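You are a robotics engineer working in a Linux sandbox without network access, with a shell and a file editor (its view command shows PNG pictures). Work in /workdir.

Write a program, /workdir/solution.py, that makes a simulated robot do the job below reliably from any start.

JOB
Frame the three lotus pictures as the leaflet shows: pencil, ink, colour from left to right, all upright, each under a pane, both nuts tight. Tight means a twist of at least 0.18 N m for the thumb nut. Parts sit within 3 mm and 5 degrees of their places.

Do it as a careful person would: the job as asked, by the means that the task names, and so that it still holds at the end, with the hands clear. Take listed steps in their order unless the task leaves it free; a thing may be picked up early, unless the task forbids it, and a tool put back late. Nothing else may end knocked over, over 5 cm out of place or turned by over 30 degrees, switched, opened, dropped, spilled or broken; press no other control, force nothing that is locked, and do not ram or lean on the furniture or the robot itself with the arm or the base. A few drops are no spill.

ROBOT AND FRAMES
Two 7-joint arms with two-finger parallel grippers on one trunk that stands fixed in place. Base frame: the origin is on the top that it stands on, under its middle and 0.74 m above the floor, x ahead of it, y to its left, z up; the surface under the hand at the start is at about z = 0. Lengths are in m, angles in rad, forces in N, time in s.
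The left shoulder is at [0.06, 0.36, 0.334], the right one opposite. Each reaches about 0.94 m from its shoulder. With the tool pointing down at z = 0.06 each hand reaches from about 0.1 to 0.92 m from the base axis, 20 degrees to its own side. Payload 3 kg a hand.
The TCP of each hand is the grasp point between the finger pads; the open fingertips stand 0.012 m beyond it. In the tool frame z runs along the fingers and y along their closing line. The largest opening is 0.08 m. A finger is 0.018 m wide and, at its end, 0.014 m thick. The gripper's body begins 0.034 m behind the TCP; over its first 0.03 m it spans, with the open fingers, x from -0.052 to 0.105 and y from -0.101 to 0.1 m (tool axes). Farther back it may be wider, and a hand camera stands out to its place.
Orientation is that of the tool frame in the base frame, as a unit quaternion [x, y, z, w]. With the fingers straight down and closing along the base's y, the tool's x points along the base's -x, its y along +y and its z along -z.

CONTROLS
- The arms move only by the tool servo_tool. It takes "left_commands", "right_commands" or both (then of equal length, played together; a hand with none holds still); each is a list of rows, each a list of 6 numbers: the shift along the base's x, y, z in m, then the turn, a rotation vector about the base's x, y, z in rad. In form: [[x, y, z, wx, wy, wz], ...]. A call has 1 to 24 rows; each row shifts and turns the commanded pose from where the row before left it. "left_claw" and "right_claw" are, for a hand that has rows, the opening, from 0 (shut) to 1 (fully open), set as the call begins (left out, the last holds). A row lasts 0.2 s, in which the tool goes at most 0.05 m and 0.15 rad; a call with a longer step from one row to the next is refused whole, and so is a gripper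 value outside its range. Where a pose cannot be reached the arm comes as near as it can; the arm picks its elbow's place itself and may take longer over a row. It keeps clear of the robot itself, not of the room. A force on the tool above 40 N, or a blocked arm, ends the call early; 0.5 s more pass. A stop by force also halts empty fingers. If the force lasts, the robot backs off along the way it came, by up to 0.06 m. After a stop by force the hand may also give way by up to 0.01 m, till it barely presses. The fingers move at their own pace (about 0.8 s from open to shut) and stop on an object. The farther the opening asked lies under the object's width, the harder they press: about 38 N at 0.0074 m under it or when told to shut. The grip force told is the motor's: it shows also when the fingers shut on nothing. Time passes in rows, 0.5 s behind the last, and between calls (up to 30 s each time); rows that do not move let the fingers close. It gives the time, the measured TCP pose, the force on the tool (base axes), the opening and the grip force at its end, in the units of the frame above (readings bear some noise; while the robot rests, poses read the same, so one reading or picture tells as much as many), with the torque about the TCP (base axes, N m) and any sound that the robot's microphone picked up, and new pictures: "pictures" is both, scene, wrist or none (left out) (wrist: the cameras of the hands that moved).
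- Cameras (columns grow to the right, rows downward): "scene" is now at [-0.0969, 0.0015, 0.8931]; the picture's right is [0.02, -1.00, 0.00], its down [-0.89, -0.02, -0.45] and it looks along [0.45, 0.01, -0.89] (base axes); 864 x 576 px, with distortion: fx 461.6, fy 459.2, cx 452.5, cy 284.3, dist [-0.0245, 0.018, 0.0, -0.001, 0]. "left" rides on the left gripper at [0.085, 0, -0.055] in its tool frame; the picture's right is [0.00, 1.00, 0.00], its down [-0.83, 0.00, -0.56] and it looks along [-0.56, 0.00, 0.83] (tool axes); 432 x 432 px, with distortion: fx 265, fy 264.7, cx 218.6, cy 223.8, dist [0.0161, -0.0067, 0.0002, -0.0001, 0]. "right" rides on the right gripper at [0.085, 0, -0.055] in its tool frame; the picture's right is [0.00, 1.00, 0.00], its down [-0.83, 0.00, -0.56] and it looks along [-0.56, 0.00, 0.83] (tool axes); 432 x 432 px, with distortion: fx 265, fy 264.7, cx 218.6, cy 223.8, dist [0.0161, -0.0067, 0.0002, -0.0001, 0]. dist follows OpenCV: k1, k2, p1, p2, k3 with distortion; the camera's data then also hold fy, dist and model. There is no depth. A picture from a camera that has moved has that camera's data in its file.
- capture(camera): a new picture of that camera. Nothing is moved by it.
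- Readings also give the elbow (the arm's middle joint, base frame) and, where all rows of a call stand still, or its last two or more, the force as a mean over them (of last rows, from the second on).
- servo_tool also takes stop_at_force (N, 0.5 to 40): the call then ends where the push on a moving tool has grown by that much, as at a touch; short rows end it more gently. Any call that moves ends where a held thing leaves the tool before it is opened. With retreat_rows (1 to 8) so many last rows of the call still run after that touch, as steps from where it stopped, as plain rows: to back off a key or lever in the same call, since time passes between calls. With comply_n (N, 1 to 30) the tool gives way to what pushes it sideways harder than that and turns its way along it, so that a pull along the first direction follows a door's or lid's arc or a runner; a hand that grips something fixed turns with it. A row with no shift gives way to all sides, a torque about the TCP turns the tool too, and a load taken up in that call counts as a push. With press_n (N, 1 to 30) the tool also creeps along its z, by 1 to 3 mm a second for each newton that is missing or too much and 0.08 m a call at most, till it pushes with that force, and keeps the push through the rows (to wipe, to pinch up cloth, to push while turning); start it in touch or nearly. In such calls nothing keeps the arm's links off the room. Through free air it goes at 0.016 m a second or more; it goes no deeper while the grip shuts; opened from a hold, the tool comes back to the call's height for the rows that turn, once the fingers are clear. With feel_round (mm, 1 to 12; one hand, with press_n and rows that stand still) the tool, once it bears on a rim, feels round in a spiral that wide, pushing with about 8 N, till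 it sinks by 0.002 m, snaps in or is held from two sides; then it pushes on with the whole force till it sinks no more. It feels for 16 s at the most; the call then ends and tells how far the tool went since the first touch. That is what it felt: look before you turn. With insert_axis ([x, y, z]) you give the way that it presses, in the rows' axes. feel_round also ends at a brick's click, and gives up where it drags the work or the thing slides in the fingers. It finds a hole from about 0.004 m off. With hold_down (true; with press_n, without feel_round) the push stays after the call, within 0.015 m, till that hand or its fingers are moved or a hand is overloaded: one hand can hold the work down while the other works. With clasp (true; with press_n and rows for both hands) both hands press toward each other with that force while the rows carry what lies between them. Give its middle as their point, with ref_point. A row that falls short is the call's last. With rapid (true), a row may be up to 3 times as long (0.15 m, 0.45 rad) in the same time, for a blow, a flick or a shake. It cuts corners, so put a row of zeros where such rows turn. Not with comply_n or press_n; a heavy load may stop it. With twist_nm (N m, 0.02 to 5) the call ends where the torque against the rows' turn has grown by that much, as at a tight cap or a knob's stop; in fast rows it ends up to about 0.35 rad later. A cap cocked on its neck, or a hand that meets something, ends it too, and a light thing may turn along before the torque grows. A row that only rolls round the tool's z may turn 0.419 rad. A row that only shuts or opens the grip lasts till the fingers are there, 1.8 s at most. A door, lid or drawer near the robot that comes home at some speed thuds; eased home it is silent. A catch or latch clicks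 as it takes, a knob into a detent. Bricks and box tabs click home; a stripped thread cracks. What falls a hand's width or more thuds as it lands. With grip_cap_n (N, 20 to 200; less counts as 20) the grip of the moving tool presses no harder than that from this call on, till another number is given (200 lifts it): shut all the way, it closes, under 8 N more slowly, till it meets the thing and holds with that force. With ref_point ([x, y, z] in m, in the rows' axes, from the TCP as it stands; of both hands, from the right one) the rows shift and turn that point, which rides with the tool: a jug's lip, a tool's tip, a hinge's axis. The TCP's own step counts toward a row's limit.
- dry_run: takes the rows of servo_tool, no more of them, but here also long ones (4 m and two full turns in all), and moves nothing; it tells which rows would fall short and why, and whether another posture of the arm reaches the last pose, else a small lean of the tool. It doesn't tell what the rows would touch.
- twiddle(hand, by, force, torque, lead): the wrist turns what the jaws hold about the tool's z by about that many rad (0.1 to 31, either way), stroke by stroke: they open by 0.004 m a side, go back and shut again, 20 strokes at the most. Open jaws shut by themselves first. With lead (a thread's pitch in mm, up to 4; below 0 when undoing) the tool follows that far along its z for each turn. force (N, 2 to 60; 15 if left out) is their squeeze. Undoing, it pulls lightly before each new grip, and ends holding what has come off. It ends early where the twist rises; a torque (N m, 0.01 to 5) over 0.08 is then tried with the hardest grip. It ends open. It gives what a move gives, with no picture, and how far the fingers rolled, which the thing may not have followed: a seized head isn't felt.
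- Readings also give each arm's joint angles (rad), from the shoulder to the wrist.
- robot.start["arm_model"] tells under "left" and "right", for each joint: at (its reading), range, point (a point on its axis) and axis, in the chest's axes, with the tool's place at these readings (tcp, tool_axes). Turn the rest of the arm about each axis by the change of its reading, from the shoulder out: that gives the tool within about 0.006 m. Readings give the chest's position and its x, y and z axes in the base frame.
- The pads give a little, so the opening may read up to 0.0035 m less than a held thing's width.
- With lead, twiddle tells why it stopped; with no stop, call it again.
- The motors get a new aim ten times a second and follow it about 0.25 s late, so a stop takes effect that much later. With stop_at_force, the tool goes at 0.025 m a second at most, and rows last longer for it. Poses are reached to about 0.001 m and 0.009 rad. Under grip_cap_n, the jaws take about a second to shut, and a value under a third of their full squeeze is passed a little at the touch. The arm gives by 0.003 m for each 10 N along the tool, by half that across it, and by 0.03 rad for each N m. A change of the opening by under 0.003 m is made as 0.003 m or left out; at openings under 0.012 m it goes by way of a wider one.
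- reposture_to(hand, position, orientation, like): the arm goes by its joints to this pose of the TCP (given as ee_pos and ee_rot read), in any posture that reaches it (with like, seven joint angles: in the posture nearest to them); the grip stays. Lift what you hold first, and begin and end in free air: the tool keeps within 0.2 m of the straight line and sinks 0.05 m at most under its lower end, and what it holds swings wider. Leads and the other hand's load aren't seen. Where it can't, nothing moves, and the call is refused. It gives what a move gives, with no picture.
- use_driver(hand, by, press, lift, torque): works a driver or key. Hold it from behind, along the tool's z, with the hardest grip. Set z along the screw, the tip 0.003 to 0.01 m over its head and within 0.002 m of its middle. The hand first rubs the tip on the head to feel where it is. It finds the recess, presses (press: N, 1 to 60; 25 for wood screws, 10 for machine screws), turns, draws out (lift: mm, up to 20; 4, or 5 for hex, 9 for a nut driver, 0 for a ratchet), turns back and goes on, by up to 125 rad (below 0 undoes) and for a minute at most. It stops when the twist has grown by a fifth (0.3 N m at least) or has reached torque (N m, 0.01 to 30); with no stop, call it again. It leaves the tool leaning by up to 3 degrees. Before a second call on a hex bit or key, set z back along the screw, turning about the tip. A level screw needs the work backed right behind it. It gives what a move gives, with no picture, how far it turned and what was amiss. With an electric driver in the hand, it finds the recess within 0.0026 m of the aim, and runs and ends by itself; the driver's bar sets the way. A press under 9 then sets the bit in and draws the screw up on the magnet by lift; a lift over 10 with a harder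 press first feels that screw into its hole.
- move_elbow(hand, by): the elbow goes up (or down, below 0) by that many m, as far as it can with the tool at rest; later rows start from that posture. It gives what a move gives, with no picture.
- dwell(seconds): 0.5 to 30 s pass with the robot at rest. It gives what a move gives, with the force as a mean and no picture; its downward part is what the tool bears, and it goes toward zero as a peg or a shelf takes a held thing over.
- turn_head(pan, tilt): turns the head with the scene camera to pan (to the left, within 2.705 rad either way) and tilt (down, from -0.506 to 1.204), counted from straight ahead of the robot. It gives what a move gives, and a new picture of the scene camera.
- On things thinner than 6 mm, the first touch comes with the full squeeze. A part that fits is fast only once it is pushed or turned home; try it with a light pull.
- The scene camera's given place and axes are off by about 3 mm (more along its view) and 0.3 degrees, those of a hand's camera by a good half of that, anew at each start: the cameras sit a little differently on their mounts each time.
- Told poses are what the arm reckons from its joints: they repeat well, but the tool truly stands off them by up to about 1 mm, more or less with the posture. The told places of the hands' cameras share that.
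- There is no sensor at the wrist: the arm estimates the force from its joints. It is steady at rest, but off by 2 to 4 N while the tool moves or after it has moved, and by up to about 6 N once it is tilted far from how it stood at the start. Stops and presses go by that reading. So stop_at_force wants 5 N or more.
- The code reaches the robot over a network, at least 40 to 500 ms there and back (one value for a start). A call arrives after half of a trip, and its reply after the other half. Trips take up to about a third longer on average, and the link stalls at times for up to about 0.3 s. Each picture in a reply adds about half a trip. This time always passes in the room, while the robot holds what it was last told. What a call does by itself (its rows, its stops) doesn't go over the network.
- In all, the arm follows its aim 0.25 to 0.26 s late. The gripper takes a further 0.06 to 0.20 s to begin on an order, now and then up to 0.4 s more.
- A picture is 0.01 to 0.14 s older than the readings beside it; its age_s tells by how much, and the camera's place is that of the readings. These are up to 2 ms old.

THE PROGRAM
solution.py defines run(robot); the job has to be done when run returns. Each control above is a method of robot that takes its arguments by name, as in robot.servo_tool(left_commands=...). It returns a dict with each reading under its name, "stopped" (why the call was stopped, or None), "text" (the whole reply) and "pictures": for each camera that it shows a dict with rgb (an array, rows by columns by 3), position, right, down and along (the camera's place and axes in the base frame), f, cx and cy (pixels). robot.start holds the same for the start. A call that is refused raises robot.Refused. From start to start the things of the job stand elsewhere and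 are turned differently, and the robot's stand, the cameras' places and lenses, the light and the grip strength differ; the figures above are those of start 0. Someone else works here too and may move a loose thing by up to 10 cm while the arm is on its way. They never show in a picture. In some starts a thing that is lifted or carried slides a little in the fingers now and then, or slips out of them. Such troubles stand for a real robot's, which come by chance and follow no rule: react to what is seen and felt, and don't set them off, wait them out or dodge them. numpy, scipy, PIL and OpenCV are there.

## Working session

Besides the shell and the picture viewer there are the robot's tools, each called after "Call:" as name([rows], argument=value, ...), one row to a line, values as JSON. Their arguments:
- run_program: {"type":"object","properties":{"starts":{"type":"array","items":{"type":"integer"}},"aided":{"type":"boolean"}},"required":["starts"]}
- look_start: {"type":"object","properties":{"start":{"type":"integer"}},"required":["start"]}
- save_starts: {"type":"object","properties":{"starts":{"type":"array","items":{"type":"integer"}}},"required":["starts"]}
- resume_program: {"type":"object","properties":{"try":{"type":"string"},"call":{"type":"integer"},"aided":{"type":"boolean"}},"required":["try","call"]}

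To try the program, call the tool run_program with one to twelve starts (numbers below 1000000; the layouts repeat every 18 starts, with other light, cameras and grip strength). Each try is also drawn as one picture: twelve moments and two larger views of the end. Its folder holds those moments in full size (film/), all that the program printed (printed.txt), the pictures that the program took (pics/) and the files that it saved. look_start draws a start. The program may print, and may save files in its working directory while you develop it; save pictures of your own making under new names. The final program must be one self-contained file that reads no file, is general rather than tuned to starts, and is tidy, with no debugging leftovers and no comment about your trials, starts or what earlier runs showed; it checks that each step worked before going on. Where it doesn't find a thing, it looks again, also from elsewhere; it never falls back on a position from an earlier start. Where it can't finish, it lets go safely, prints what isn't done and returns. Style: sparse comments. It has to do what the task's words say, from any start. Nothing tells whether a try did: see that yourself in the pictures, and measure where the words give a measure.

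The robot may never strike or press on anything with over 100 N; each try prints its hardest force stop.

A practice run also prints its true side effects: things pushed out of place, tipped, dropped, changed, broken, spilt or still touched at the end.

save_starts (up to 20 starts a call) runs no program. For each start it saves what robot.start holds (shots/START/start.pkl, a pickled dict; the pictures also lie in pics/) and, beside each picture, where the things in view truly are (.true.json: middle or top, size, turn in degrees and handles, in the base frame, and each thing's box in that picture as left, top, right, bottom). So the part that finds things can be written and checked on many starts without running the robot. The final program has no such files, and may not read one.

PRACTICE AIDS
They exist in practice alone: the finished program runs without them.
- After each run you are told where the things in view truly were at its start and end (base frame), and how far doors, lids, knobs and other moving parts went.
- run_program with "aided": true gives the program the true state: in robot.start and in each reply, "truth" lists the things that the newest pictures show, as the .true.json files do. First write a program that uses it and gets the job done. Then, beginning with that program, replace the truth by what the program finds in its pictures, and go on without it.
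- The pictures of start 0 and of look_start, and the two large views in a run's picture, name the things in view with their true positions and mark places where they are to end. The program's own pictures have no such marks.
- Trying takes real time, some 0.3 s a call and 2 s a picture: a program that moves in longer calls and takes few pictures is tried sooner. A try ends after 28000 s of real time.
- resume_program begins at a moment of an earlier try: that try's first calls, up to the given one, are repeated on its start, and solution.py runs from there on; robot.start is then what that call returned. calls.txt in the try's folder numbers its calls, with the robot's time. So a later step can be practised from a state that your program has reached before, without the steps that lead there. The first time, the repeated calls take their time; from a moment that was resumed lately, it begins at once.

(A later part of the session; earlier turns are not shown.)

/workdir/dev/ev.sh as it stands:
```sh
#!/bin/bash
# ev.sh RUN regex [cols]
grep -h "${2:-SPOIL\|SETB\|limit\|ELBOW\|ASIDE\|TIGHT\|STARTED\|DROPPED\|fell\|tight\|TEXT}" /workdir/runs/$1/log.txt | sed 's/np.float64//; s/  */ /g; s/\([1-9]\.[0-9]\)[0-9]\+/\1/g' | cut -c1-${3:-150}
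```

```bash
cd /workdir && cat src/40_arm.py src/30_view.py src/05_dev.py
```

```text
# ---------------------------------------------------------------- arms

DOWN = pose(w=(0, np.pi, 0))
TIP = np.array([-0.0088, 0, 0.0124])  # the fingertips' lowest edge when the tool leans
FINGER = np.array([(0, 0.0124), (0.0138, 0.0124), (0.015, -0.007), (0.028, -0.034)])  # outward, along the tool
WIDEST, LEAN, WRIST = 0.08, 0.5, 0.21
TRAVEL_HEIGHT, SWING_HEIGHT = 0.095, 0.115
PARK = np.array([0.42, 0.38, 0.36])


class Setback(Exception):
    """A step did not work out and has to be tried again."""


class Missing(Setback):
    """A part is not where it was thought to be."""


def hand_at(x=0.0, y=0.0, z=0.0, yaw=0.0, lean=LEAN):
    """Tool pose that puts the fingertips' lowest edge at x, y, z of the turned frame."""
    return flat(yaw=yaw) @ pose((x, y, z), (0, lean, 0)) @ DOWN @ pose(-TIP)


@cache
def hand_points(opening):
    profile = np.vstack([np.linspace(a, b, int(norm(b - a) / 0.003) + 2) for a, b in zip(FINGER, FINGER[1:])])
    fingers = [(x, s * (opening / 2 + y), z) for y, z in profile for s in (1, -1) for x in np.linspace(-1, 1, 5) * TIP[0]]
    body = grid(np.linspace(-0.04, 0.04, 15), np.linspace(-0.102, 0.102, 36), [-0.034])
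    wrist = grid([-0.052], [-0.05, 0, 0.05], [-0.04, -0.1, -0.2, -0.3])
    return np.vstack([fingers, body, wrist])


class Link:
    """The robot and its latest readings."""

    def __init__(self, robot):
        self.robot, self.readings = robot, dict(robot.start)

    def __call__(self, control, **arguments):
        try:
            reply = getattr(self.robot, control)(**arguments)
        except self.robot.Refused as refusal:
            raise Setback(f"{control} was refused: {refusal}") from None
        self.readings.update(reply)
        DEV.note(control, arguments, reply)  # DEV
        return reply


class Arm:
    def __init__(self, link, side):
        self.link, self.side, self.sign = link, side, 1 if side == "left" else -1
        self.shoulder = np.array([0.06, 0.36 * self.sign, 0.334])
        self.aim = self.tool
        self.mount = inv(self.tool) @ View(link.readings["pictures"][side]).told
        self.mount_error = np.eye(4)
        self.calibrated = False
        self.load = self.grip = self.hold = None
        self.overrun = np.zeros(3)

    def read(self, name):
        return self.link.readings[f"{self.side}_{name}"]

    @property
    def tool(self):
        return pose(self.read("ee_pos"), Rotation.from_quat(self.read("ee_rot")).as_rotvec())

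    def posture(self, T):
        """Rough joint angles for a tool pose, with the elbow on top."""
        out = apply(T, (0, 0, -WRIST)) - self.shoulder
        inward = -self.sign * float(np.arctan2(out[1], out[0]))
        return [inward, 0.3, 0.0, 2.5, 0.0, 0.8, inward + self.sign * self.heading(T)]

    def slack(self, T):
        """Room left, in m, before the arm is folded, stretched or wound up too far at this tool pose."""
        shoulder, wound = apply(inv(T), self.shoulder), self.posture(T)[6]
        stretch = np.hypot(norm(shoulder[:2]) - 0.088, shoulder[2] + WRIST)
        return min(stretch - 0.232, 0.69 - stretch, 0.1 * (1.9 - wound), 0.1 * (3.4 + wound))

    def reaches(self, *poses):
        """Whether the arm can work at these poses while the other one is parked."""
        other_hand, other_shoulder = pose(PARK * [1, -self.sign, 1]), pose(self.shoulder * [1, -1, 1])
        return all(min(self.slack(T), self.slack(raised(T, 0.04)) + 0.008) >= 0 and self.sign * T[1, 3] > -0.3
                   and apart(T, other_hand) > 0.17 and apart(T @ flat(z=-WRIST), other_shoulder) > 0.22
                   for T in poses)

    def heading(self, T):
        return wrap(yaw_of(T) + self.sign * 1.2) - self.sign * 1.2

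    def unfolded(self, T):
        """T, pushed away from the shoulder as far as the arm needs."""
        for push in np.arange(0, 0.15, 0.005):
            out = T[:2, 3] - self.shoulder[:2]
            pushed = flat(*(push * out / norm(out))) @ T
            if self.slack(pushed) >= 0:
                return pushed
        return T

    def eye_on(self, T, distance, lean=LEAN):
        """Tool pose from which the hand's camera looks at T."""
        camera = level(T) @ pose(w=(0, lean, 0)) @ DOWN @ self.mount
        camera[:3, 3] = T[:3, 3] - distance * camera[:3, 2]
        return self.unfolded(camera @ inv(self.mount))

    def move(self, *goals, step=0.04, opening=None, rest=0, **options):
        """Goes straight from pose to pose; tells why it was stopped, if it was."""
        rows, at = [], self.aim
        for goal in goals:
            way = between(at, goal)
            n = int(max(norm(way[:3]) / step, norm(way[3:]) / min(0.14, 10 * step))) + 1
            rows, at = rows + [(way / n).tolist()] * n, goal
        rows += [[0.0] * 6] * rest
        if opening is not None:
            options[f"{self.side}_claw"] = min(opening / WIDEST, 1)
        for i in range(0, len(rows), 24):
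            stopped = self.link("servo_tool", **{f"{self.side}_commands": rows[i:i + 24]}, **options)["stopped"]
            if stopped:
                trail = np.cumsum([[0] * 6] + rows, 0)[:, :3]
                last = norm(trail - between(self.aim, self.tool)[:3], axis=1).argmin()
                self.aim, self.overrun = self.tool, trail[last] - trail[max(last - 2, 0)]
                return stopped
        self.aim = at if norm(between(at, self.tool)[:3]) < 0.003 else self.tool
        return None

    def go(self, *goals, **options):
        stopped = self.move(*goals, **options)
        if self.load and not self.holds():
            raise Setback(f"the {self.load.kind.name} slipped out of the fingers")
        if stopped or norm(between(goals[-1], self.tool)[:3]) > 0.006:
            raise Missing(f"the {self.side} hand did not arrive ({stopped or 'out of reach'})")

    def way(self, start, goal, step):
        """Poses from start to goal, turning the way round that the wrist allows."""
        turn = self.heading(goal) - self.heading(start)
        shift, tilt = between(start, goal)[:3], rotvec(flat(yaw=-turn) @ goal @ inv(start))
        n = int(max(norm(shift) / step, np.hypot(turn, norm(tilt)) / 0.13)) + 1
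        return [self.unfolded(moved(moved(start, np.r_[shift, tilt] * t), np.r_[np.zeros(5), turn * t]))
                for t in np.linspace(0, 1, n + 1)]

    def travel(self, goal, opening=WIDEST):
        """Takes the empty hand up, across and down. High goals are reached by the joints, so that the elbow
        does not wander outward."""
        swing = goal[2, 3] > SWING_HEIGHT
        if swing or self.aim[2, 3] < TRAVEL_HEIGHT - 0.02:
            self.move(self.unfolded(at_least(self.aim, SWING_HEIGHT if swing else TRAVEL_HEIGHT)))
        if swing:
            with suppress(Setback):
                self.link("reposture_to", hand=self.side, position=goal[:3, 3].tolist(), like=self.posture(goal),
                          orientation=Rotation.from_matrix(goal[:3, :3]).as_quat().tolist())
            self.aim = self.tool
        across = self.way(at_least(self.aim, TRAVEL_HEIGHT), at_least(goal, TRAVEL_HEIGHT), 0.04)
        self.go(*across, goal, opening=opening, rest=1)
        self.aim = moved(self.aim, 0.5 * between(self.aim, self.tool))

    def touch(self, goal):
        """Creeps toward the goal; tells whether something was met."""
        return self.move(goal, step=0.001, stop_at_force=6.5) is not None

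    def bear_down(self, goal):
        """Creeps down toward the goal, and leans lightly on what it meets."""
        met = self.touch(goal)
        for push in (0.0018, 0.001, 0.001, 0.001):
            if met and self.tool[2, 3] - self.aim[2, 3] < 0.0016:
                self.go(raised(self.aim, -push), step=0.0005)
        return met

    def line_up(self, goal, points, tolerance):
        """Hops onto the goal until the points, given in the tool's frame, are within tolerance sideways."""
        aim = goal
        for attempt in range(8):
            self.go(raised(aim, 0.006))
            self.go(aim, step=0.0013)
            miss = abs(apply(self.tool, points) - apply(goal, points))[:, :2].max()
            DEV.log("   hop", between(self.tool, goal) * 1e3, "%.2f" % (miss * 1e3))  # DEV
            if miss < tolerance * (1 + attempt / 8):
                return
            aim = moved(aim, 0.7 * between(self.tool, goal))

    def holds(self):
        return bool(self.load) and self.read("grip_force") > 4

    def set_opening(self, opening, force=20):
        self.move(opening=opening, rest=1, grip_cap_n=force)
        return self.read("width")

    def look(self):
        view = View(self.link("capture", camera=self.side)["pictures"][self.side], self.mount_error)
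        view.tool, half = view.told @ inv(self.mount), self.read("width") / 2
        for s in (1, -1):
            for piece in (((-0.002, 0.014), (0.011, 0.014), (-0.002, -0.009), (0.018, -0.009)),
                          ((0.002, -0.009), (0.018, -0.006), (0.011, -0.036), (0.06, -0.036))):
                view.hide(apply(view.tool, [(x, s * (half + y), z) for y, z in piece for x in (-0.012, 0.012)]))
        DEV.keep(view)  # DEV
        return view

    def park(self):
        rest = pose(PARK * [1, self.sign, 1]) @ DOWN
        if norm(between(self.aim, rest)) > 0.01:
            self.travel(rest)
# ---------------------------------------------------------------- seeing

CELL = 0.002
RESTING = [0.005, 0.005, 2e-4, 1e-3, 1e-3, 0.05]  # spread of a pose that lies level at a known height
LEAST_SUPPORT, SURE_SUPPORT = 0.65, 0.85  # share of a part's edges that a picture bears out
PANE_TINT, PANE_OPACITY, PANE_COLOUR = 0.1, 0.22, (0.57, 0.68, 0.68)  # the colour is relative to paper


class View:
    """One picture with the pose of its camera."""

    def __init__(self, picture, mount_error=np.eye(4)):
        self.lens = picture
        self.rgb = picture["rgb"].astype(np.float32)
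        self.log = np.log(self.rgb + 12)
        u, _, vt = np.linalg.svd(np.array([picture[k] for k in ("right", "down", "along")], float).T)
        self.told = pose(picture["position"])
        self.told[:3, :3] = u @ vt
        self.T = self.told @ mount_error
        self.free = np.zeros(self.rgb.shape[:2], np.uint8)
        self.free[2:-2, 2:-2] = 1

    def project(self, points):
        lens = self.lens
        q = (np.asarray(points, float) - self.T[:3, 3]) @ self.T[:3, :3]
        depth = np.maximum(q[..., 2], 1e-3)
        x, y = q[..., 0] / depth, q[..., 1] / depth
        r = np.minimum(x * x + y * y, 2.5)
        k1, k2, p1, p2, k3 = lens.get("dist", np.zeros(5))
        gain = 1 + r * (k1 + r * (k2 + r * k3))
        u = x * gain + 2 * p1 * x * y + p2 * (r + 2 * x * x)
        v = y * gain + 2 * p2 * x * y + p1 * (r + 2 * y * y)
        return np.stack([lens["f"] * u + lens["cx"], lens.get("fy", lens["f"]) * v + lens["cy"]], -1)

    def hide(self, points):
        pixels = np.clip(self.project(points), -3000, 3000).round().astype(np.int32)
        cv2.fillConvexPoly(self.free, cv2.convexHull(pixels), 0)

    def sample(self, image, pixels):
        pixels = pixels.astype(np.float32)
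        return (cv2.remap(image, pixels, None, cv2.INTER_LINEAR, borderMode=cv2.BORDER_REPLICATE),
                cv2.remap(self.free, pixels, None, cv2.INTER_NEAREST) > 0)

    def plan(self, T, hx, hy, cell=CELL):
        """Log colours on the xy plane of T, indexed [x, y], and where they are in sight."""
        nx, ny = round(hx / cell), round(hy / cell)
        x, y = np.meshgrid(np.arange(-nx, nx + 1) * cell, np.arange(-ny, ny + 1) * cell, indexing="ij")
        blur = 0.4 * cell * self.lens["f"] / norm(self.T[:3, 3] - T[:3, 3])
        image = cv2.GaussianBlur(self.log, (0, 0), blur) if blur > 0.5 else self.log
        return self.sample(image, self.project(apply(T, np.stack([x, y, 0 * x], -1))))

    def search(self, kind, around, span, turn=np.pi, count=1):
        """Best matches of a part in the plane of a pose and within span of it, as (score, pose)."""
        radius = norm(kind.half)
        pad = int(radius / CELL) + 8
        colours, seen = self.plan(around, span[0] + pad * CELL, span[1] + pad * CELL)
        seen = cv2.erode(seen.astype(np.float32), np.ones((3, 3), np.uint8))
        nx, ny = seen.shape[0] - 2 * pad, seen.shape[1] - 2 * pad
        sight = apply(inv(around), self.T[:3, 3])
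        layers = []
        for weights, contrast, edges in kind.rough:
            gx, gy = np.gradient(cv2.GaussianBlur(colours @ np.float32(weights), (0, 0), 0.8))
            scale = seen / np.sqrt(gx * gx + gy * gy + (contrast / 3) ** 2)
            layers.append((gx * scale, gy * scale, edges))
        step = min(0.004 / radius, 0.1)
        n = 0 if kind is NUT else int(np.ceil(min(turn, np.pi / 2) / step))
        best, best_yaw = np.full((nx, ny), -1, np.float32), np.zeros((nx, ny))
        total = sum(len(edges) for _, _, edges in layers)
        for yaw in np.arange(-n, n + 1) * step:
            R = flat(yaw=yaw)[:2, :2]
            score, weight = np.zeros((2, nx, ny), np.float32)
            for gx, gy, edges in layers:
                spots = edges[:, :2] @ R.T - edges[:, 2:3] * sight[:2] / sight[2]
                cells = np.clip(np.round(spots / CELL).astype(int) + pad, 0, 2 * pad)
                for (i, j), (a, b) in zip(cells.tolist(), (edges[:, 6:8] @ R.T * edges[:, 9:10]).tolist()):
                    window = np.s_[i:i + nx, j:j + ny]
                    score -= a * gx[window] + b * gy[window]
                    weight += seen[window]
            score /= np.maximum(weight, 0.6 * total)
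            best_yaw[score > best] = yaw
            best = np.maximum(best, score)
        found, r = [], int(min(kind.half) / CELL)
        for _ in range(count):
            i, j = np.unravel_index(best.argmax(), best.shape)
            place = flat((i - nx // 2) * CELL, (j - ny // 2) * CELL, 0, best_yaw[i, j])
            found.append((float(best[i, j]), around @ place))
            best[max(0, i - r):i + r + 1, max(0, j - r):j + r + 1] = -1
        return found

    def find_edges(self, kind, T, reach):
        """Where the picture shows each edge piece, within reach pixels of where T puts it."""
        def pixel(points):
            return self.project(apply(T, points))

        edges = kind.edges
        points = edges[:, :3].copy()
        at = pixel(points)
        along = pixel(points + edges[:, 3:6]) - at
        normal = along[:, ::-1] * [1, -1] / (norm(along, axis=1)[:, None] + 1e-9)
        normal *= np.sign(((pixel(points + 1e-3 * edges[:, 6:9]) - at) * normal).sum(1))[:, None]
        lower = points - edges[:, 10:11] * [0, 0, 1]
        side = ((pixel(lower) - at) * normal).sum(1)
        merged = (side > 0) & ((side < 2) | kind.solid)
        points[merged] += (lower - points)[merged] * (1 if kind.solid else 0.5)
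        at = pixel(points)
        offsets = np.arange(-reach - 2, reach + 2.1, 0.5)
        grid = (at[:, None, None] + np.linspace(-0.85, 0.85, 9)[:, None, None] * along[:, None, None]
                + offsets[:, None] * normal[:, None, None])
        image = (self.log if kind is PANE else self.rgb) @ np.float32(kind.colour)
        values, free = self.sample(image, grid.reshape(len(at), -1, 2))
        seen = free.all(1) & ((side <= 0) | merged | (side > 2 * reach))
        profile = values.reshape(len(at), 9, -1).mean(1)
        slope = -2 * edges[:, 9:10] * gaussian_filter1d(profile, 2 if kind is PANE else 1.2, order=1, mode="nearest")
        before, here, after = slope[:, 3:-5], slope[:, 4:-4], slope[:, 5:-3]
        usual = max(np.median(here[seen].max(1)), 1e-6) if seen.any() else 1.0
        merit = np.minimum(here / usual, 1) - 0.25 * (offsets[4:-4] / reach) ** 2
        merit[(here <= before) | (here < after) | (here < 0.3 * usual)] = -1
        pick = np.arange(len(at)), merit.argmax(1)
        a, b, c = before[pick], here[pick], after[pick]
        shift = offsets[4:-4][pick[1]] + 0.25 * (a - c) / np.minimum(a - 2 * b + c, -1e-9)
        found = seen & (merit[pick] > 0)
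        return (points[found], (at + normal * shift[:, None])[found], normal[found]), found, seen

    def misfit(self, T, marks):
        points, at, normal = marks
        return ((self.project(apply(T, points)) - at) * normal).sum(1)

    def fit(self, kind, guess, spread, reaches):
        """Pose that lays the part's edges on those of the picture; spread weighs the guess."""
        T, trust = guess, 1 / np.array(spread) ** 2
        for reach in reaches:
            marks, found, seen = self.find_edges(kind, T, reach)
            for i in range(5):
                error = self.misfit(T, marks)
                J = np.stack([self.misfit(T @ from_six(e), marks) - error for e in np.eye(6) * 1e-5], 1) * 1e5
                weight = 2 / (1 + (error / max(0.8, reach * 0.6 ** i)) ** 2) ** 2
                pull = J.T @ (weight * error) + trust * six(inv(guess) @ T)
                T = T @ from_six(-np.linalg.solve(J.T @ (J * weight[:, None]) + np.diag(trust), pull))
        close = np.abs(self.misfit(T, marks)) < 1
        facing = kind.edges[:, 6:8] ** 2
        support = facing[found][close].sum(0) / np.maximum(facing[seen].sum(0), 6)
        return Fit(T, float(support.min()), tuple(m[close] for m in marks))

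    def best_fit(self, kind, guess, spread, *plans):
        return max((self.fit(kind, guess, spread, reaches) for reaches in plans), key=lambda fit: fit.support)

    def refit(self, kind, T):
        """Fit of a level part that lies within a few millimetres of T."""
        best, steps = Fit(T, 0.0, ()), np.arange(-2, 3) * 0.003
        for shift in sorted(grid(steps, steps, [0]), key=norm):
            fit = self.best_fit(kind, T @ pose(shift), RESTING, (4, 2, 2), (10, 6, 4, 2, 2))
            best = fit if fit.support > best.support else best
            if best.support > 0.8:
                break
        return best

    def guesses(self, kind, T, span):
        """Poses to start a fit from: as known, then nearby, then higher, lower and tilted."""
        yield T
        sight = T[:3, 3] - self.T[:3, 3]
        slopes = (0.4, 0.8) if kind is NUT else (0.2, 0.45)
        tilts = [(0, 0, 0)] + [(s * np.sin(a), s * np.cos(a), 0) for s in slopes for a in np.arange(8) * np.pi / 4]
        for tilt in tilts:
            for z in kind.top + np.array([0, 0.012, -0.008, 0.028]):
                around = flat(*(sight * (z - T[2, 3]) / sight[2])) @ level(T) @ pose(w=tilt)
                score, match = self.search(kind, around, (span, span), 0.25)[0]
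                if score > 0.4:
                    yield match

    def locate(self, kind, T, span=0.02, surely_there=False):
        """Fit of a part that rests near T, or None."""
        turn, best = 1e-4 if kind is NUT else 0.1, Fit(T, 0.0, ())
        for guess in self.guesses(kind, T, span):
            fit = self.best_fit(kind, guess, [0.01, 0.01, 0.01, 0.15, 0.15, turn], (2, 2, 2), (6, 4, 2, 2))
            if fit.support > best.support and (surely_there or self.plausible(kind, fit.T)):
                best = fit
                if fit.support > SURE_SUPPORT:
                    break
        DEV.log("   best", kind.name, six(best.T) * 1e3, round(best.support, 2)) if best.support < 0.85 else 0  # DEV
        if best.support < LEAST_SUPPORT:
            return None
        for top in np.array([BOARD_TOP, 0, RIB_TOP, BACK.top - POCKET_DEPTH, BACK.top]) + kind.thick:
            if abs(best.T[2, 3] - top) < (0.004 if kind is NUT else 0.002) and tilt_of(best.T) * max(kind.half) < 0.0015:
                return self.fit(kind, level(best.T, top), [*RESTING[:5], turn], (3, 2, 2))
        return best

    def plausible(self, kind, T):
        """No part lies in the table, and a pane only tints what is behind it."""
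        if kind is PANE:
            steps = np.array([-0.006, -0.0045, -0.003, 0.003, 0.0045, 0.006])[:, None, None]
            values, free = self.sample(self.log, self.project(apply(T, kind.edges[:, :3] + steps * kind.edges[:, 6:9])))
            contrast = (values[:3].mean(0) - values[3:].mean(0))[free.all(0)]
            tinted = (abs(contrast @ GREEN - PANE_TINT) < 0.065) & (abs(contrast @ LIGHT) < 0.25)
            if tinted.sum() <= 0.8 * len(tinted):
                return False
        return T[2, 3] > kind.thick - 0.005

    def read_picture(self, T):
        """Which lotus picture lies at T, and its pose with x toward the sun."""
        colours, seen = self.plan(T, 0.035, 0.023, 0.001)
        grey = np.exp(colours.mean(2))
        paper = cv2.morphologyEx(cv2.GaussianBlur(grey, (0, 0), 0.8), cv2.MORPH_CLOSE, np.ones((9, 9)))
        lines = (1 - grey / paper) * seen
        if lines[50:, 33:].sum() > lines[:21, :14].sum():
            T = T @ flat(yaw=np.pi)
        hue, ink = (colours @ np.float32(BLUE))[seen].std(), lines[seen].mean()
        self.debug = hue, ink, lines[50:, 33:].mean(), lines[:21, :14].mean()  # DEV
        return "colour" if hue > 0.2 else "ink" if ink > 0.034 else "pencil", T


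@dataclass
class Fit:
    T: np.ndarray
    support: float
    marks: tuple
import pickle, time
import numpy as np
np.set_printoptions(precision=2, suppress=True, linewidth=200)
class DEV:
    calls = 0; views = 0; truth = {}; out = None; t = 0
    @classmethod
    def log(c, *a):
        if c.out is None: c.out = open('log.txt', 'w')
        print('[%d v%d %.0fs]' % (c.calls, c.views, c.t), *a, file=c.out, flush=True)
    @classmethod
    def note(c, control, args, r):
        c.calls += 1; c.t = r.get('time_s', c.t)
        extra = [l for l in r['text'].split('\n') if not l.startswith(('left_', 'right_', 'time', 'chest', 'head', 'left joints', 'right joints'))]
        if control == 'servo_tool' and not r.get('stopped') and len(' '.join(e for e in extra if 'so far' not in e)) > 30 and 'press_n' not in args:
            h = 'left' if 'left_commands' in args else 'right'
            c.log('    TEXT', extra, r[h + '_ee_pos'], r[h + '_joint angles'])
        if r.get('stopped') or control not in ('servo_tool', 'capture') or 'press_n' in args:
            h = args.get('hand') or ('left' if 'left_commands' in args else 'right')
            c.log('   ', control, h, np.array(r[h + '_ee_pos']) * 1e3, 'F', r[h + '_ft_force'], np.round(r[h + ('_joint angles' if control == 'reposture_to' else '_ft_torque')], 2), 'w', r[h + '_width'], (r.get('stopped') or '')[:150])
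            if extra and (control != 'servo_tool' or 'press_n' in args): c.log('     ', extra)
        for h in ('left', 'right'):
            if h + '_elbow' in r and abs(r[h + '_elbow'][1]) > 0.45: c.log('ELBOW', h, r[h + '_elbow'], r[h + '_joint angles'])
    @classmethod
    def keep(c, v):
        c.views += 1
        pickle.dump(dict(lens={k: x for k, x in v.lens.items() if k != 'rgb'}, png=cv2.imencode('.png', v.lens['rgb'])[1], T=v.T, free=np.packbits(v.free), tool=getattr(v, 'tool', None)), open('v%03d.pkl' % c.views, 'wb'))
    rng = np.random.default_rng(); DROP = {}; SPOIL = {}; left = None; drops = 0; MOST = 6
    @classmethod
    def picture(c, im): cv2.imwrite('d%03d.png' % c.views, np.clip(im, 0, 255).astype(np.uint8)[::-1, ::-1])
    @classmethod
    def spoil(c, goal, kind, attempt):
        if attempt or kind.name not in c.SPOIL: return goal
        a = c.rng.uniform(0, 6.3); d = c.SPOIL[kind.name] * np.array([np.cos(a), np.sin(a)])
        c.log('  SPOIL', d * 1e3); return flat(*d) @ goal
    ZONE = {}; job = None; zone = None; ROWS = (4, 34)
    @classmethod
    def lifted(c, arm):
        c.arm = arm; c.left = c.zone = None; k = arm.load.kind.name; key = (k, len(c.job.steps_left()))
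        if c.drops >= c.MOST or c.seen[key] >= c.EACH: return
        if k in c.ZONE and not c.job.bench.back.covers(arm.load.T, 0.035): c.zone = c.rng.uniform(*c.ZONE[k]); c.seen[key] += 1
        elif c.rng.random() < c.DROP.get(k, 0): c.left = int(c.rng.integers(*c.ROWS)); c.seen[key] += 1
    import collections; seen = collections.Counter(); EACH = 1
    @classmethod
    def robot(c, robot):
        plain = robot.servo_tool
        def servo_tool(**a):
            if c.left is None and c.zone is None or not c.arm.load or c.arm.side + '_commands' not in a: return plain(**a)
            h = c.arm.side; rows = a[h + '_commands']
            if c.zone is not None:
                p = (c.arm.tool @ c.arm.hold)[:3, 3] + np.cumsum([[0] * 6] + rows, 0)[:, :3]
                y = abs(apply(inv(c.job.bench.back.T), p)[:, 1]); i = int(np.argmax(y < c.zone))
                if i == 0: return plain(**a)
                rows = rows[:i - 1] + [(np.array(rows[i - 1]) * (y[i - 1] - c.zone) / (y[i - 1] - y[i])).tolist()]
            elif len(rows) < c.left or 'stop_at_force' in a:
                c.left -= len(rows); c.left = None if 'stop_at_force' in a else c.left
                return plain(**a)
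            else: rows = rows[:c.left]
            plain(**dict(a, **{h + '_commands': rows})); c.left = c.zone = None; c.drops += 1
            plain(**{h + '_commands': [[0] * 6], h + '_claw': (c.arm.grip.width + 0.012) / 0.08})
            r = plain(**{h + '_commands': [[0] * 6]}); c.calls += 3
            c.log('DROPPED', c.arm.load.kind.name, apply(inv(c.job.bench.back.T), r[h + '_ee_pos']) * 1e3)
            r = plain(**{h + '_commands': a[h + '_commands'][len(rows):len(rows) + 2] or [[0] * 6]})
            return dict(r, stopped='dev drop')
        robot.servo_tool = servo_tool
```

```bash
cd /workdir && grep -n "BRING nut" runs/041_start49/log.txt | head -2; grep -v "hop\|reposture\|stops so far" runs/041_start49/log.txt | sed -n '/BRING front/,/\[377/p' | sed 's/  */ /g' | cut -c1-150 | head -40; cat runs/041_start49/printed.txt | tail -30 | cut -c1-200; ls runs/041_start49 | head -20
```

```text
198:[358 v45 538s] BRING nut  None
209:[377 v48 571s] BRING nut  left
[325 v41 488s] BRING front left
[327 v42 490s] sight left front [431.99 -62. 25.32 0.42 -0.58 1.32] moved [ 0.02 -0.07 0.18 0.03 -0.33 -0.22] 1.00
[329 v42 496s] at grip [-0.19 0.09 -0.28] [ 7.26 40. 6.45 300. 0. ] 0.046 0.0
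[330 v42 497s] shut 326 32.9
[333 v43 500s] hold [-0.14 -0.1 0.18 -0.8 -1.05 -0.02] 0.98 100
[333 v43 500s] frame again [ 1.04 -1. -0.24 -0.39 0.06 1.51] 1.00 43
[347 v43 523s] servo_tool left [275.4 -19.9 43.8] F [1.3, -0.2, 0.1] [-0.16 0.11 0.07] w 0.0326 stopped in row 24 (left hand): the force on the tool c
[348 v43 524s] seated front [ 0.78 0.14 0.59 1.3 -1.63 0.12]
[354 v44 532s] sight left front [268.15 -60.13 37.5 0.2 -0.23 0.75] moved [-0.1 0.04 -0.03 -1.1 1.4 1.74] 1.00
[354 v44 532s] off front 0.9661330548935698 [0.6 0.64 0.77 0.82]
[358 v45 538s] sight left nut [346.59 336.9 20.98 0. -0.02 0.08] moved [-1.42 3.47 -0.02 0. -0.02 0.08] 1.00
[358 v45 538s] tight nut
[358 v45 538s] BRING nut None
[358 v45 538s] ASIDE nut
[362 v46 541s] sight left nut [346.37 336.98 20.98 -0. -0.01 0.1 ] moved [-0.21 0.07 0.01 -0. 0.01 0.02] 1.00
[364 v47 544s] sight left nut [346.24 337.07 21.03 0.01 -0.01 0.12] moved [-0.13 0.09 0.05 0.01 0. 0.02] 0.94
[366 v47 550s] at grip [ 0.09 0.3 -0.48] [ 0.07 -0.07 3.65 284.37 -779.38] 0.036 0.0
[367 v47 552s] shut 246 29.7
[371 v47 564s] servo_tool left [431.7 -63.3 24.4] F [0.8, 0.4, 2.3] [-0.07 0.02 0.09] w 0.0243 stopped in row 21 (left hand): the force on the tool ch
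[377 v48 571s] sight left nut [433.2 -63.31 13.03 0. -0. -0.77] moved [ 1.64 0.21 -8.2 -2.15 5.18 -0.11] 1.00
Setback: the picture sits badly in the hand
Not done: left thumb nut, right thumb nut
calls.txt
film
film.png
log.txt
pics
printed.txt
solution.py
v001.pkl
v002.pkl
v003.pkl
v004.pkl
v005.pkl
v006.pkl
v007.pkl
v008.pkl
v009.pkl
v010.pkl
v011.pkl
v012.pkl
v013.pkl
```

```bash
cd /workdir && grep -n "locate(" src/*.py | cut -c1-170; for s in 37 40 44; do echo "== $s"; dev/ev.sh 041_start$s "SETB\|limit\|ASIDE\|fell\|LEVER\|COAX\|spotted\|tint\|above 40\|over 40" 140; done
```

```text
src/30_view.py:170:    def locate(self, kind, T, span=0.02, surely_there=False):
src/50_bench.py:137:            self.loose += [part for part in self.new_parts(view, kind, T, (0.2, 0.22)) if view.locate(kind, part.T)]
src/50_bench.py:146:        fit = view.locate(part.kind, part.T, span)
src/50_bench.py:159:            fit = view.locate(part.kind, part.T, span, surely_there)
src/50_bench.py:224:                other.T = (view.locate(other.kind, other.T, 0.01) or other).T
== 37
[44 v13 67s] ASIDE front
[76 v19 120s] SETBACK the picture slipped out of the fingers
[76 v19 120s] fell [339.5 112.3 28.1 0.27 463.6 -1.6]
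[127 v25 204s] SETBACK the picture slipped out of the fingers
[127 v25 204s] fell [306.1 298.5 12. 0. 0. -1.6]
[137 v27 217s] LEVER left [308.6 268.0 37.0]
[174 v33 289s] SETBACK that is not the ink picture
[204 v38 335s] ASIDE picture
[266 v46 456s] LEVER right [269.9 253.0 38.0]
[372 v59 651s] SETBACK the pane slipped out of the fingers
[374 v59 653s] fell [ 353.3 -120.46 27.6 463.6 33.8 1. ]
[380 v60 660s] tint 0.946 [ 84. -144. 0. 0. 0. 0.]
[380 v60 660s] spotted [ 83.6 -143.3 2.2 0.18 33.2 0. ]
[392 v61 681s] SETBACK the pane slipped out of the fingers
[394 v61 683s] fell [354.7 -21.8 29.0 -0.17 32.8 -1.0]
[400 v62 690s] tint 1.0 [ 86. -46. 0. 0. 0. 0.]
[400 v62 690s] spotted [ 85.6 -46.1 2.2 -0. 32.9 0. ]
[450 v67 776s] SETBACK the pane slipped out of the fingers
[452 v67 778s] fell [ 353.8 -136.3 21.3 463.6 13.9 3.1]
[458 v68 785s] tint 0.714 [ 81. -165. 0. 0. 0. -78.5]
[458 v68 785s] spotted [ 82.2 -168.7 -5.5 464.0 -6.6 -77.1]
[462 v69 790s] LEVER right [ 351.6 -111.9 46.4]
[483 v72 836s] tint 1.0 [ 81. -126. 0. 0. 0. 52.3]
[483 v72 836s] spotted [ 80.68 -125.4 2.3 -0.97 37.0 52.3]
[491 v74 846s] tint 1.0 [ 81. -126. 0. 0. 0. 52.3]
[491 v74 846s] spotted [ 80.68 -125.4 2.2 -0.98 37.2 52.3]
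[539 v79 930s] SETBACK the front slipped out of the fingers
[539 v79 930s] fell [361.8 30.84 33.4 -0.26 124.6 1.1 ]
[547 v80 939s] ASIDE front
[598 v87 1024s] ASIDE nut
== 40
[44 v13 57s] ASIDE back
[164 v28 230s] SETBACK the picture slipped out of the fingers
[164 v28 230s] fell [ 340.1 222.7 29.1 -162.9 21.1 -30.34]
[256 v37 363s] ASIDE picture
[279 v41 404s] SETBACK the pane is not where it was
[345 v50 491s] SETBACK the pane is not where it was
[370 v55 520s] SETBACK the pane is not where it was
[389 v58 543s] ASIDE pane
[486 v69 681s] ASIDE nut
== 44
[44 v13 74s] ASIDE back
[86 v19 145s] servo_tool left [259.5 122.6 35.3] F [0.2, 2.0, 2.5] [0.03 0. 0.01] w 0.0539 stopped in row 3 (left hand): the force on the to
[86 v19 145s] SETBACK the left hand did not arrive (stopped in row 3 (left hand): the force on the tool passed its limit at 40 N (the readin
[386 v50 665s] ASIDE nut
```

```bash
cd /workdir && grep -v "reposture\|stops so far" runs/041_start44/log.txt | sed -n '/^\[7[0-9] /,/^\[12[0-9] /p' | sed 's/  */ /g' | cut -c1-260 | head -50; echo; grep -v "hop\|reposture\|stops so far" runs/041_start40/log.txt | sed -n '/^\[256 /,/^\[39[0-9] /p' | sed 's/  */ /g' | cut -c1-130 | head -90
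```

```text
[70 v18 119s] at grip [ 0.34 -0.17 0.19] [ -2.78 0. 11. 500. 0. ] 0.068 0.0
[71 v18 121s] shut 539 20.8
[75 v19 126s] hold [ 0.09 -0.01 0.33 2.82 2.47 -0.4 ] 1.00 28
[75 v19 126s] frame again [ 0.08 -0. 0.07 0.02 0.06 0.71] 1.00 34
[78 v19 132s] hop [-0.06 0.47 -0.24 -3.79 -2.19 3.05] 0.56
[80 v19 135s] hop [-0.06 0.67 0.06 -3.79 -2.19 3.05] 0.76
[82 v19 138s] hop [ 0.04 -0.43 0.16 0.79 5.91 -4.25] 0.61
[84 v19 141s] hop [-0.06 0.07 -0.64 2.99 -2.88 5.51] 0.34
[85 v19 144s] servo_tool left [259.3 122.4 35.2] F [-1.0, 1.2, 8.0] [ 0.17 -0.06 0.04] w 0.0539 stopped in row 11 (left hand): the force on the tool changed by as much as was asked; the commanded pose now lies on the row's line, as far along as t
[86 v19 145s] servo_tool left [259.5 122.6 35.3] F [0.2, 2.0, 2.5] [0.03 0. 0.01] w 0.0539 stopped in row 3 (left hand): the force on the tool passed its limit at 40 N (the readings are from after the stop); the commanded pose is now the mea
[86 v19 145s] SETBACK the left hand did not arrive (stopped in row 3 (left hand): the force on the tool passed its limit at 40 N (the readings are from after the stop); the commanded pose is now the measured one)
[88 v19 154s] servo_tool left [395.3 250.2 30.2] F [-0.4, 1.5, 0.9] [-0.09 0. -0.06] w 0.0539 stopped in row 19 (left hand): the force on the tool changed by as much as was asked; the commanded pose now lies on the row's line, as far along as t
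[98 v20 167s] scene board 0.47 (336 38 -2)
[98 v20 167s] scene back 0.77 (258 42 -4)
[98 v20 167s] scene front 0.69 (412 36 -1)
[98 v20 167s] found colour 0.97 (256 257 -2)
[98 v20 167s] found pencil 0.96 (399 249 -2)
[98 v20 167s] found ink 0.95 (259 361 -2)
[98 v20 167s] found nut 0.89 (405 -288 -2)
[98 v20 167s] found nut 0.83 (426 418 -2)
[98 v20 167s] found pane 0.86 (242 -174 -2)
[98 v20 167s] found pane 0.85 (238 -278 -2)
[98 v20 167s] found pane 0.83 (372 -177 -2)
[102 v21 175s] sight left back [257.04 43.03 27.13 0.17 -0.04 -59.85] moved [-0.96 1.03 0.13 0.17 -0.05 14. ] 0.98
[106 v22 182s] sight left picture [397.76 249.89 19.16 -0. -0.03 -52.9 ] moved [ -2.14 0.12 0.16 -0. -0.03 -15.76] 1.00
[106 v22 182s] BRING picture pencil left
[108 v23 184s] sight left picture [397.78 250.24 19.12 -0. -0.02 -53.76] moved [ 0.01 0.35 -0.04 -0. 0.02 -0.86] 1.00
[110 v23 190s] at grip [-0.2 -0.29 0.27] [ -2.78 0. 11. 500. 0. ] 0.068 0.0
[111 v23 192s] shut 539 19.8
[115 v24 198s] hold [-0.19 0.18 0.45 1.24 1.2 -0.86] 1.00 28
[115 v24 198s] frame again [ 0.07 -0.33 -0.02 -0.05 0.05 -0.04] 1.00 34
[118 v24 204s] hop [-0.21 0.34 0.12 -1.22 1.34 2.92] 0.46
[120 v24 206s] hop [-0.51 0.44 -0.08 -1.22 1.34 2.92] 0.60

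[256 v37 363s] sight right pane [ 248.91 -142.14 17.97 -0.01 0.02 -4.41] moved [ 1.06 0.05 -0.03 -0.01 0.02 14.16] 1.00
[256 v37 363s] tight pane (np.float64(0.0031), 'picture')
[256 v37 363s] BRING pane right
[256 v37 363s] ASIDE picture
[260 v38 367s] sight right picture [ 249.03 -142.19 18.81 0.07 0. 3136.97] moved [ 0.18 -0.05 0.01 -0. -0.01 1.18] 1.00
[260 v38 367s] tight picture (np.float64(0.0025), 'pane')
[262 v39 372s] sight right picture [ 248.68 -142.02 18.66 0. 0.23 -4.98] moved [-0.35 0.17 -0.15 0.01 0.19 -0.36] 1.00
[264 v39 377s] at grip [ 0.59 -0.2 -0.17] [-22.26 -2. 11.9 600. 0. ] 0.0615 0.0
[265 v39 378s] shut 540 17.2
[269 v39 391s] servo_tool right [237.4 288.9 30.6] F [-0.7, 1.7, 0.4] [-0.33 -0.1 0.16] w 0.054 stopped in row 23 (right hand): th
[275 v40 399s] best pane [ 249. -142.19 17.97 -0. 0. -4.54] 0.0
[279 v41 404s] best pane [ 249. -142.19 17.97 -0. 0. -4.54] 0.0
[279 v41 404s] SETBACK the pane is not where it was
[287 v42 412s] scene board 0.47 (336 74 0)
[287 v42 412s] scene back 0.75 (250 80 -1)
[287 v42 412s] scene front 0.70 (412 74 0)
[287 v42 412s] found nut 0.85 (403 -200 0)
[287 v42 412s] found nut 0.83 (359 425 0)
[287 v42 412s] found pane 0.87 (247 -247 0)
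[287 v42 412s] found pane 0.80 (260 290 0)
[291 v43 418s] sight left back [252.83 78.66 27. 0.08 0.05 -21.58] moved [ 2.83 -1.34 0. 0.08 0.05 3.03] 0.98
[295 v44 421s] sight left pane [260.16 288.8 17.99 -0. -0.01 -0.69] moved [ 0.15 -1.91 -0.01 -0. -0.01 8.59] 1.00
[295 v44 421s] BRING pane left
[299 v45 425s] sight left back [252.9 78.54 27.12 0.25 0.07 -21.78] moved [ 0.07 -0.13 0.11 0.17 0.02 -0.2 ] 1.00
[301 v46 427s] sight left pane [260.12 288.62 17.97 0.01 -0.11 0.94] moved [-0.04 -0.18 -0.01 0.01 -0.1 1.64] 0.94
[303 v46 432s] at grip [0.06 0.58 0.12] [ -2.78 0. 12. 500. 0. ] 0.068 0.0
[304 v46 434s] shut 540 16.6
[308 v47 440s] hold [ 0.14 0.53 0.34 0.97 2. -1.3 ] 1.00 28
[308 v47 440s] frame again [ 0.36 0.01 -0.09 -0.28 0.01 -0.54] 1.00 49
[316 v47 451s] servo_tool left [250.3 78.8 39.1] F [0.9, 0.5, 2.3] [0.01 0.17 0.23] w 0.054 stopped in row 8 (left hand): the forc
[318 v47 454s] seated pane [0.22 0.03 0.12 0.4 1.85 3.55]
[320 v47 456s] off pane 0.3007198425770685 [0.15 0.01 0.17 0.03]
[320 v47 456s] off pane 0.3007198425770685 [0.15 0.01 0.17 0.03]
[324 v47 465s] servo_tool left [281.8 77.5 41.8] F [2.5, -0.5, 3.3] [0.02 0.17 0.18] w 0.0201 stopped in row 15 (left hand): the f
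[329 v47 473s] servo_tool left [226.9 79.5 41.9] F [0.3, 1.0, 2.6] [-0.25 0.1 0.19] w 0.0201 stopped in row 14 (left hand): the fo
[332 v47 476s] proud [-0.7 -0.7]
[332 v47 476s] LAID ink pane
[339 v48 484s] sight right pane [ 248.48 -247.05 17.94 0. 0.04 -5. ] moved [ 1.46 0.14 -0.06 0. 0.04 4.28] 1.00
[339 v48 484s] BRING pane right
[343 v49 488s] sight right back [252.3 78.76 27.09 0.16 0.02 -22.64] moved [-0.95 0.22 0.06 0.18 -0.06 -0.32] 1.00
[345 v50 491s] best pane [ 243.51 -246.23 19.22 -146.89 494.31 -58.04] 0.54
[345 v50 491s] SETBACK the pane is not where it was
[353 v51 500s] scene board 0.48 (340 74 -1)
[353 v51 500s] scene back 0.75 (250 80 -1)
[353 v51 500s] scene front 0.71 (412 74 0)
[353 v51 500s] found nut 0.85 (402 -201 -1)
[353 v51 500s] found nut 0.83 (360 425 -1)
[353 v51 500s] found pane 0.88 (248 -246 -1)
[357 v52 505s] sight left back [252.98 78.44 27.05 0.12 0.05 -22.28] moved [ 2.98 -1.56 0.05 0.12 0.05 2.34] 0.98
[364 v53 513s] sight right pane [ 248.21 -247.07 17.9 0.01 0.06 -4.28] moved [ 0.17 -0.73 -0.1 0.01 0.06 14.29] 1.00
[364 v53 513s] BRING pane right
[368 v54 517s] sight right back [252.44 78.91 27.06 0.23 0.03 -22.45] moved [-0.54 0.47 0.02 0.1 -0.02 -0.17] 0.97
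[370 v55 520s] best pane [ 243.18 -246.25 19.34 -146.37 504.06 -57.56] 0.54
[370 v55 520s] SETBACK the pane is not where it was
[378 v56 530s] scene board 0.48 (338 74 0)
[378 v56 530s] scene back 0.75 (250 80 -1)
[378 v56 530s] scene front 0.70 (412 72 0)
[378 v56 530s] found nut 0.85 (403 -200 0)
[378 v56 530s] found nut 0.83 (359 425 0)
[378 v56 530s] found pane 0.88 (247 -247 0)
[382 v57 535s] sight left back [253.16 78.64 27.05 0.09 0.04 -22.41] moved [ 3.16 -1.36 0.05 0.09 0.04 2.2 ] 1.00
[389 v58 543s] sight right pane [ 248.32 -246.89 17.95 0. 0.03 -5.82] moved [ 1.3 0.27 -0.05 0. 0.03 3.46] 1.00
[389 v58 543s] BRING pane right
[389 v58 543s] ASIDE pane
[393 v59 546s] sight right pane [ 248.34 -246.7 17.91 0.01 0.05 -5.03] moved [ 0.03 0.2 -0.04 0. 0.02 0.79] 1.00
```

```bash
cd /workdir && cat dev/lib.py; grep "found" runs/041_start40/log.txt | head -18 | cut -c1-80; grep -v "hop\|reposture\|stops so far" runs/041_start37/log.txt | sed -n '/^\[127 /,/^\[204 /p' | sed 's/  */ /g' | grep -v "scene " | cut -c1-130 | head -50
```

```text
import glob, json, pickle, time
exec('\n\n'.join(open(f).read() for f in sorted(glob.glob('/workdir/src/[0-9]*.py'))))
np.set_printoptions(precision=2, suppress=True, linewidth=200)
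NAMES = {'frame back': BACK, 'frame front': FRONT, 'pencil picture': PICTURE, 'ink picture': PICTURE, 'colour picture': PICTURE, 'acrylic pane': PANE, 'thumb nut': NUT, 'framing board': BOARD}
def draw(v,k,f,r=45,sc=5,edges=None,img=None):
    c=v.project(f.T[:3,3]).round().astype(int)
    im=cv2.copyMakeBorder((v.rgb if img is None else img).clip(0,255).astype(np.uint8),*[r+300]*4,0)[c[1]+300:c[1]+300+2*r,c[0]+300:c[0]+300+2*r]
    im=cv2.resize(im,None,fx=sc,fy=sc,interpolation=cv2.INTER_CUBIC)
    for P,col in ((v.project(apply(f.T,(k.edges if edges is None else edges)[:,:3])),(255,0,0)),(f.marks[1],(0,255,255))):
        for p in P: cv2.circle(im,tuple(((p-c+r+.5)*sc-.5).round().astype(int)),1,col,-1)
    return im[::-1,::-1,::-1]
def load(run,i):
    d=pickle.load(open(glob.glob(f'/workdir/runs/{run}')[0]+f'/v{i:03d}.pkl','rb'))
    v=View(dict(d['lens'],rgb=cv2.imdecode(d['png'],1))); v.T=d['T']; v.tool=d['tool']
    v.free=np.unpackbits(d['free']).reshape(v.free.shape); return v
def full(v,*fits,sc=2,img=None):
    im=cv2.resize((v.rgb if img is None else img).clip(0,255).astype(np.uint8),None,fx=sc,fy=sc,interpolation=cv2.INTER_CUBIC)
    for k,f in fits:
        for P,col in ((v.project(apply(f.T,k.edges[:,:3])),(255,0,0)),(f.marks[1],(0,255,255))):
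            for p in P: cv2.circle(im,tuple(((p+.5)*sc-.5).round().astype(int)),1,col,-1)
    return im[::-1,::-1,::-1]
def sheet(ims,cols,name='a'):
    ims=list(ims)+[0*ims[0]]*(-len(ims)%cols)
    cv2.imwrite(f'/workdir/pics/{name}.png',np.vstack([np.hstack(ims[i:i+cols]) for i in range(0,len(ims),cols)]))
DEV.log=lambda *a:print(*a)
[9 v1 10s]   found pencil 0.95 (390 289 -1)
[9 v1 10s]   found colour 0.95 (257 289 -1)
[9 v1 10s]   found pencil 0.74 (253 -142 178)
[9 v1 10s]   found nut 0.86 (408 -201 -1)
[9 v1 10s]   found nut 0.84 (366 425 -1)
[9 v1 10s]   found pane 0.89 (253 -142 -1)
[9 v1 10s]   found pane 0.87 (254 -246 -1)
[9 v1 10s]   found pane 0.82 (383 -142 -1)
[106 v21 148s]   found pencil 0.72 (247 -246 -1)
[113 v22 155s]   found ink 0.97 (252 392 -1)
[287 v42 412s]   found nut 0.85 (403 -200 0)
[287 v42 412s]   found nut 0.83 (359 425 0)
[287 v42 412s]   found pane 0.87 (247 -247 0)
[287 v42 412s]   found pane 0.80 (260 290 0)
[353 v51 500s]   found nut 0.85 (402 -201 -1)
[353 v51 500s]   found nut 0.83 (360 425 -1)
[353 v51 500s]   found pane 0.88 (248 -246 -1)
[378 v56 530s]   found nut 0.85 (403 -200 0)
[127 v25 204s] servo_tool left [321.6 271.5 42.3] F [0.9, 1.2, -0.9] [-0.13 0.12 0.14] w 0.0461 stopped in row 8 (left hand): the 
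[127 v25 204s] SETBACK the picture slipped out of the fingers
[127 v25 204s] fell [306.16 298.5 12. 0. 0. -1.68]
[133 v26 211s] best picture [ 308.55 294.88 18.72 -216.5 -0.69 2.65] 0.77
[133 v26 211s] sight left picture [ 308.55 294.88 18.72 -216.5 -0.69 2.65] moved [ 2.4 -3.62 6.72 -216.5 -0.51 4.32] 0.77
[137 v27 217s] best picture [ 308.45 294.74 19.07 -214.84 -0.26 2.83] 0.77
[137 v27 217s] best picture [ 274.9 244.3 48.57 113.87 -239.88 -51.01] 0.77
[137 v27 217s] tight picture (np.float64(0.0478), 'picture')
[137 v27 217s] BRING picture ink left
[137 v27 217s] tight picture (np.float64(0.0428), 'picture')
[137 v27 217s] LEVER left [308.62 268.02 37.03]
[140 v27 237s] servo_tool left [308.4 267.8 33.9] F [0.9, 0.4, -1.3] [-0.16 0.3 0.02] w 0.0 stopped in row 17 (left hand): the for
[143 v27 244s] servo_tool left [308.9 244.6 34.6] F [-0.3, 5.3, 6.3] [-0.23 0.04 -0.12] w 0.0 
[148 v28 252s] found colour 0.87 (270 226 0)
[148 v28 252s] found nut 0.89 (352 376 0)
[148 v28 252s] found nut 0.88 (436 -248 0)
[148 v28 252s] found pane 0.90 (270 -184 0)
[148 v28 252s] found pane 0.88 (272 -288 0)
[148 v28 252s] found pane 0.88 (400 -184 0)
[152 v29 259s] sight left back [269.97 31.92 27.06 -0.02 -0.07 -0.69] moved [-0.03 -0.08 0.06 -0.02 -0.07 -0.69] 1.00
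[166 v31 278s] found ink 0.79 (310 275 -4)
[166 v31 278s] best picture [ 310.09 274.82 20.96 -177.54 -5.16 -29.31] 0.77
[170 v32 284s] best picture [ 309.89 274.35 19.42 -221.89 15.99 -26.55] 0.77
[170 v32 284s] sight left picture [ 309.89 274.35 19.42 -221.89 15.99 -26.55] moved [ -0.11 -1.65 0.42 -221.07 25.12 55.52] 0.77
[174 v33 289s] best picture [266.39 234.48 60.34 110.27 84.58 -30.88] 0.78
[174 v33 289s] sight left picture [266.39 234.48 60.34 110.27 84.58 -30.88] moved [-43.5 -39.87 40.92 332.82 63.49 -14.54] 0.78
[174 v33 289s] best picture [269. 227.31 20.15 -18.03 -14.99 -32.2 ] 0.77
[174 v33 289s] best back [269.97 31.92 27.06 -0.02 -0.07 -0.69] 0.0
[174 v33 289s] SETBACK that is not the ink picture
[182 v34 303s] found colour 0.86 (270 226 180)
[182 v34 303s] found nut 0.88 (436 -248 0)
[182 v34 303s] found nut 0.88 (352 376 0)
[182 v34 303s] found nut 0.83 (294 216 0)
[182 v34 303s] found pane 0.90 (270 -184 0)
[182 v34 303s] found pane 0.89 (272 -288 0)
[182 v34 303s] found pane 0.88 (400 -184 0)
[186 v35 311s] sight left back [269.86 31.92 27.18 0.07 -0.07 -1.17] moved [-0.14 -0.08 0.18 0.07 -0.07 -1.17] 0.98
[200 v37 330s] found ink 0.79 (310 276 -4)
[200 v37 330s] best picture [ 309.97 274.71 20.31 -162.03 11.37 -32.89] 0.77
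[204 v38 335s] sight left picture [ 309.5 274.47 19.13 -232.14 1.16 -31.18] moved [ -0.5 -1.53 0.13 -231.91 10.72 50.86] 0.88
```

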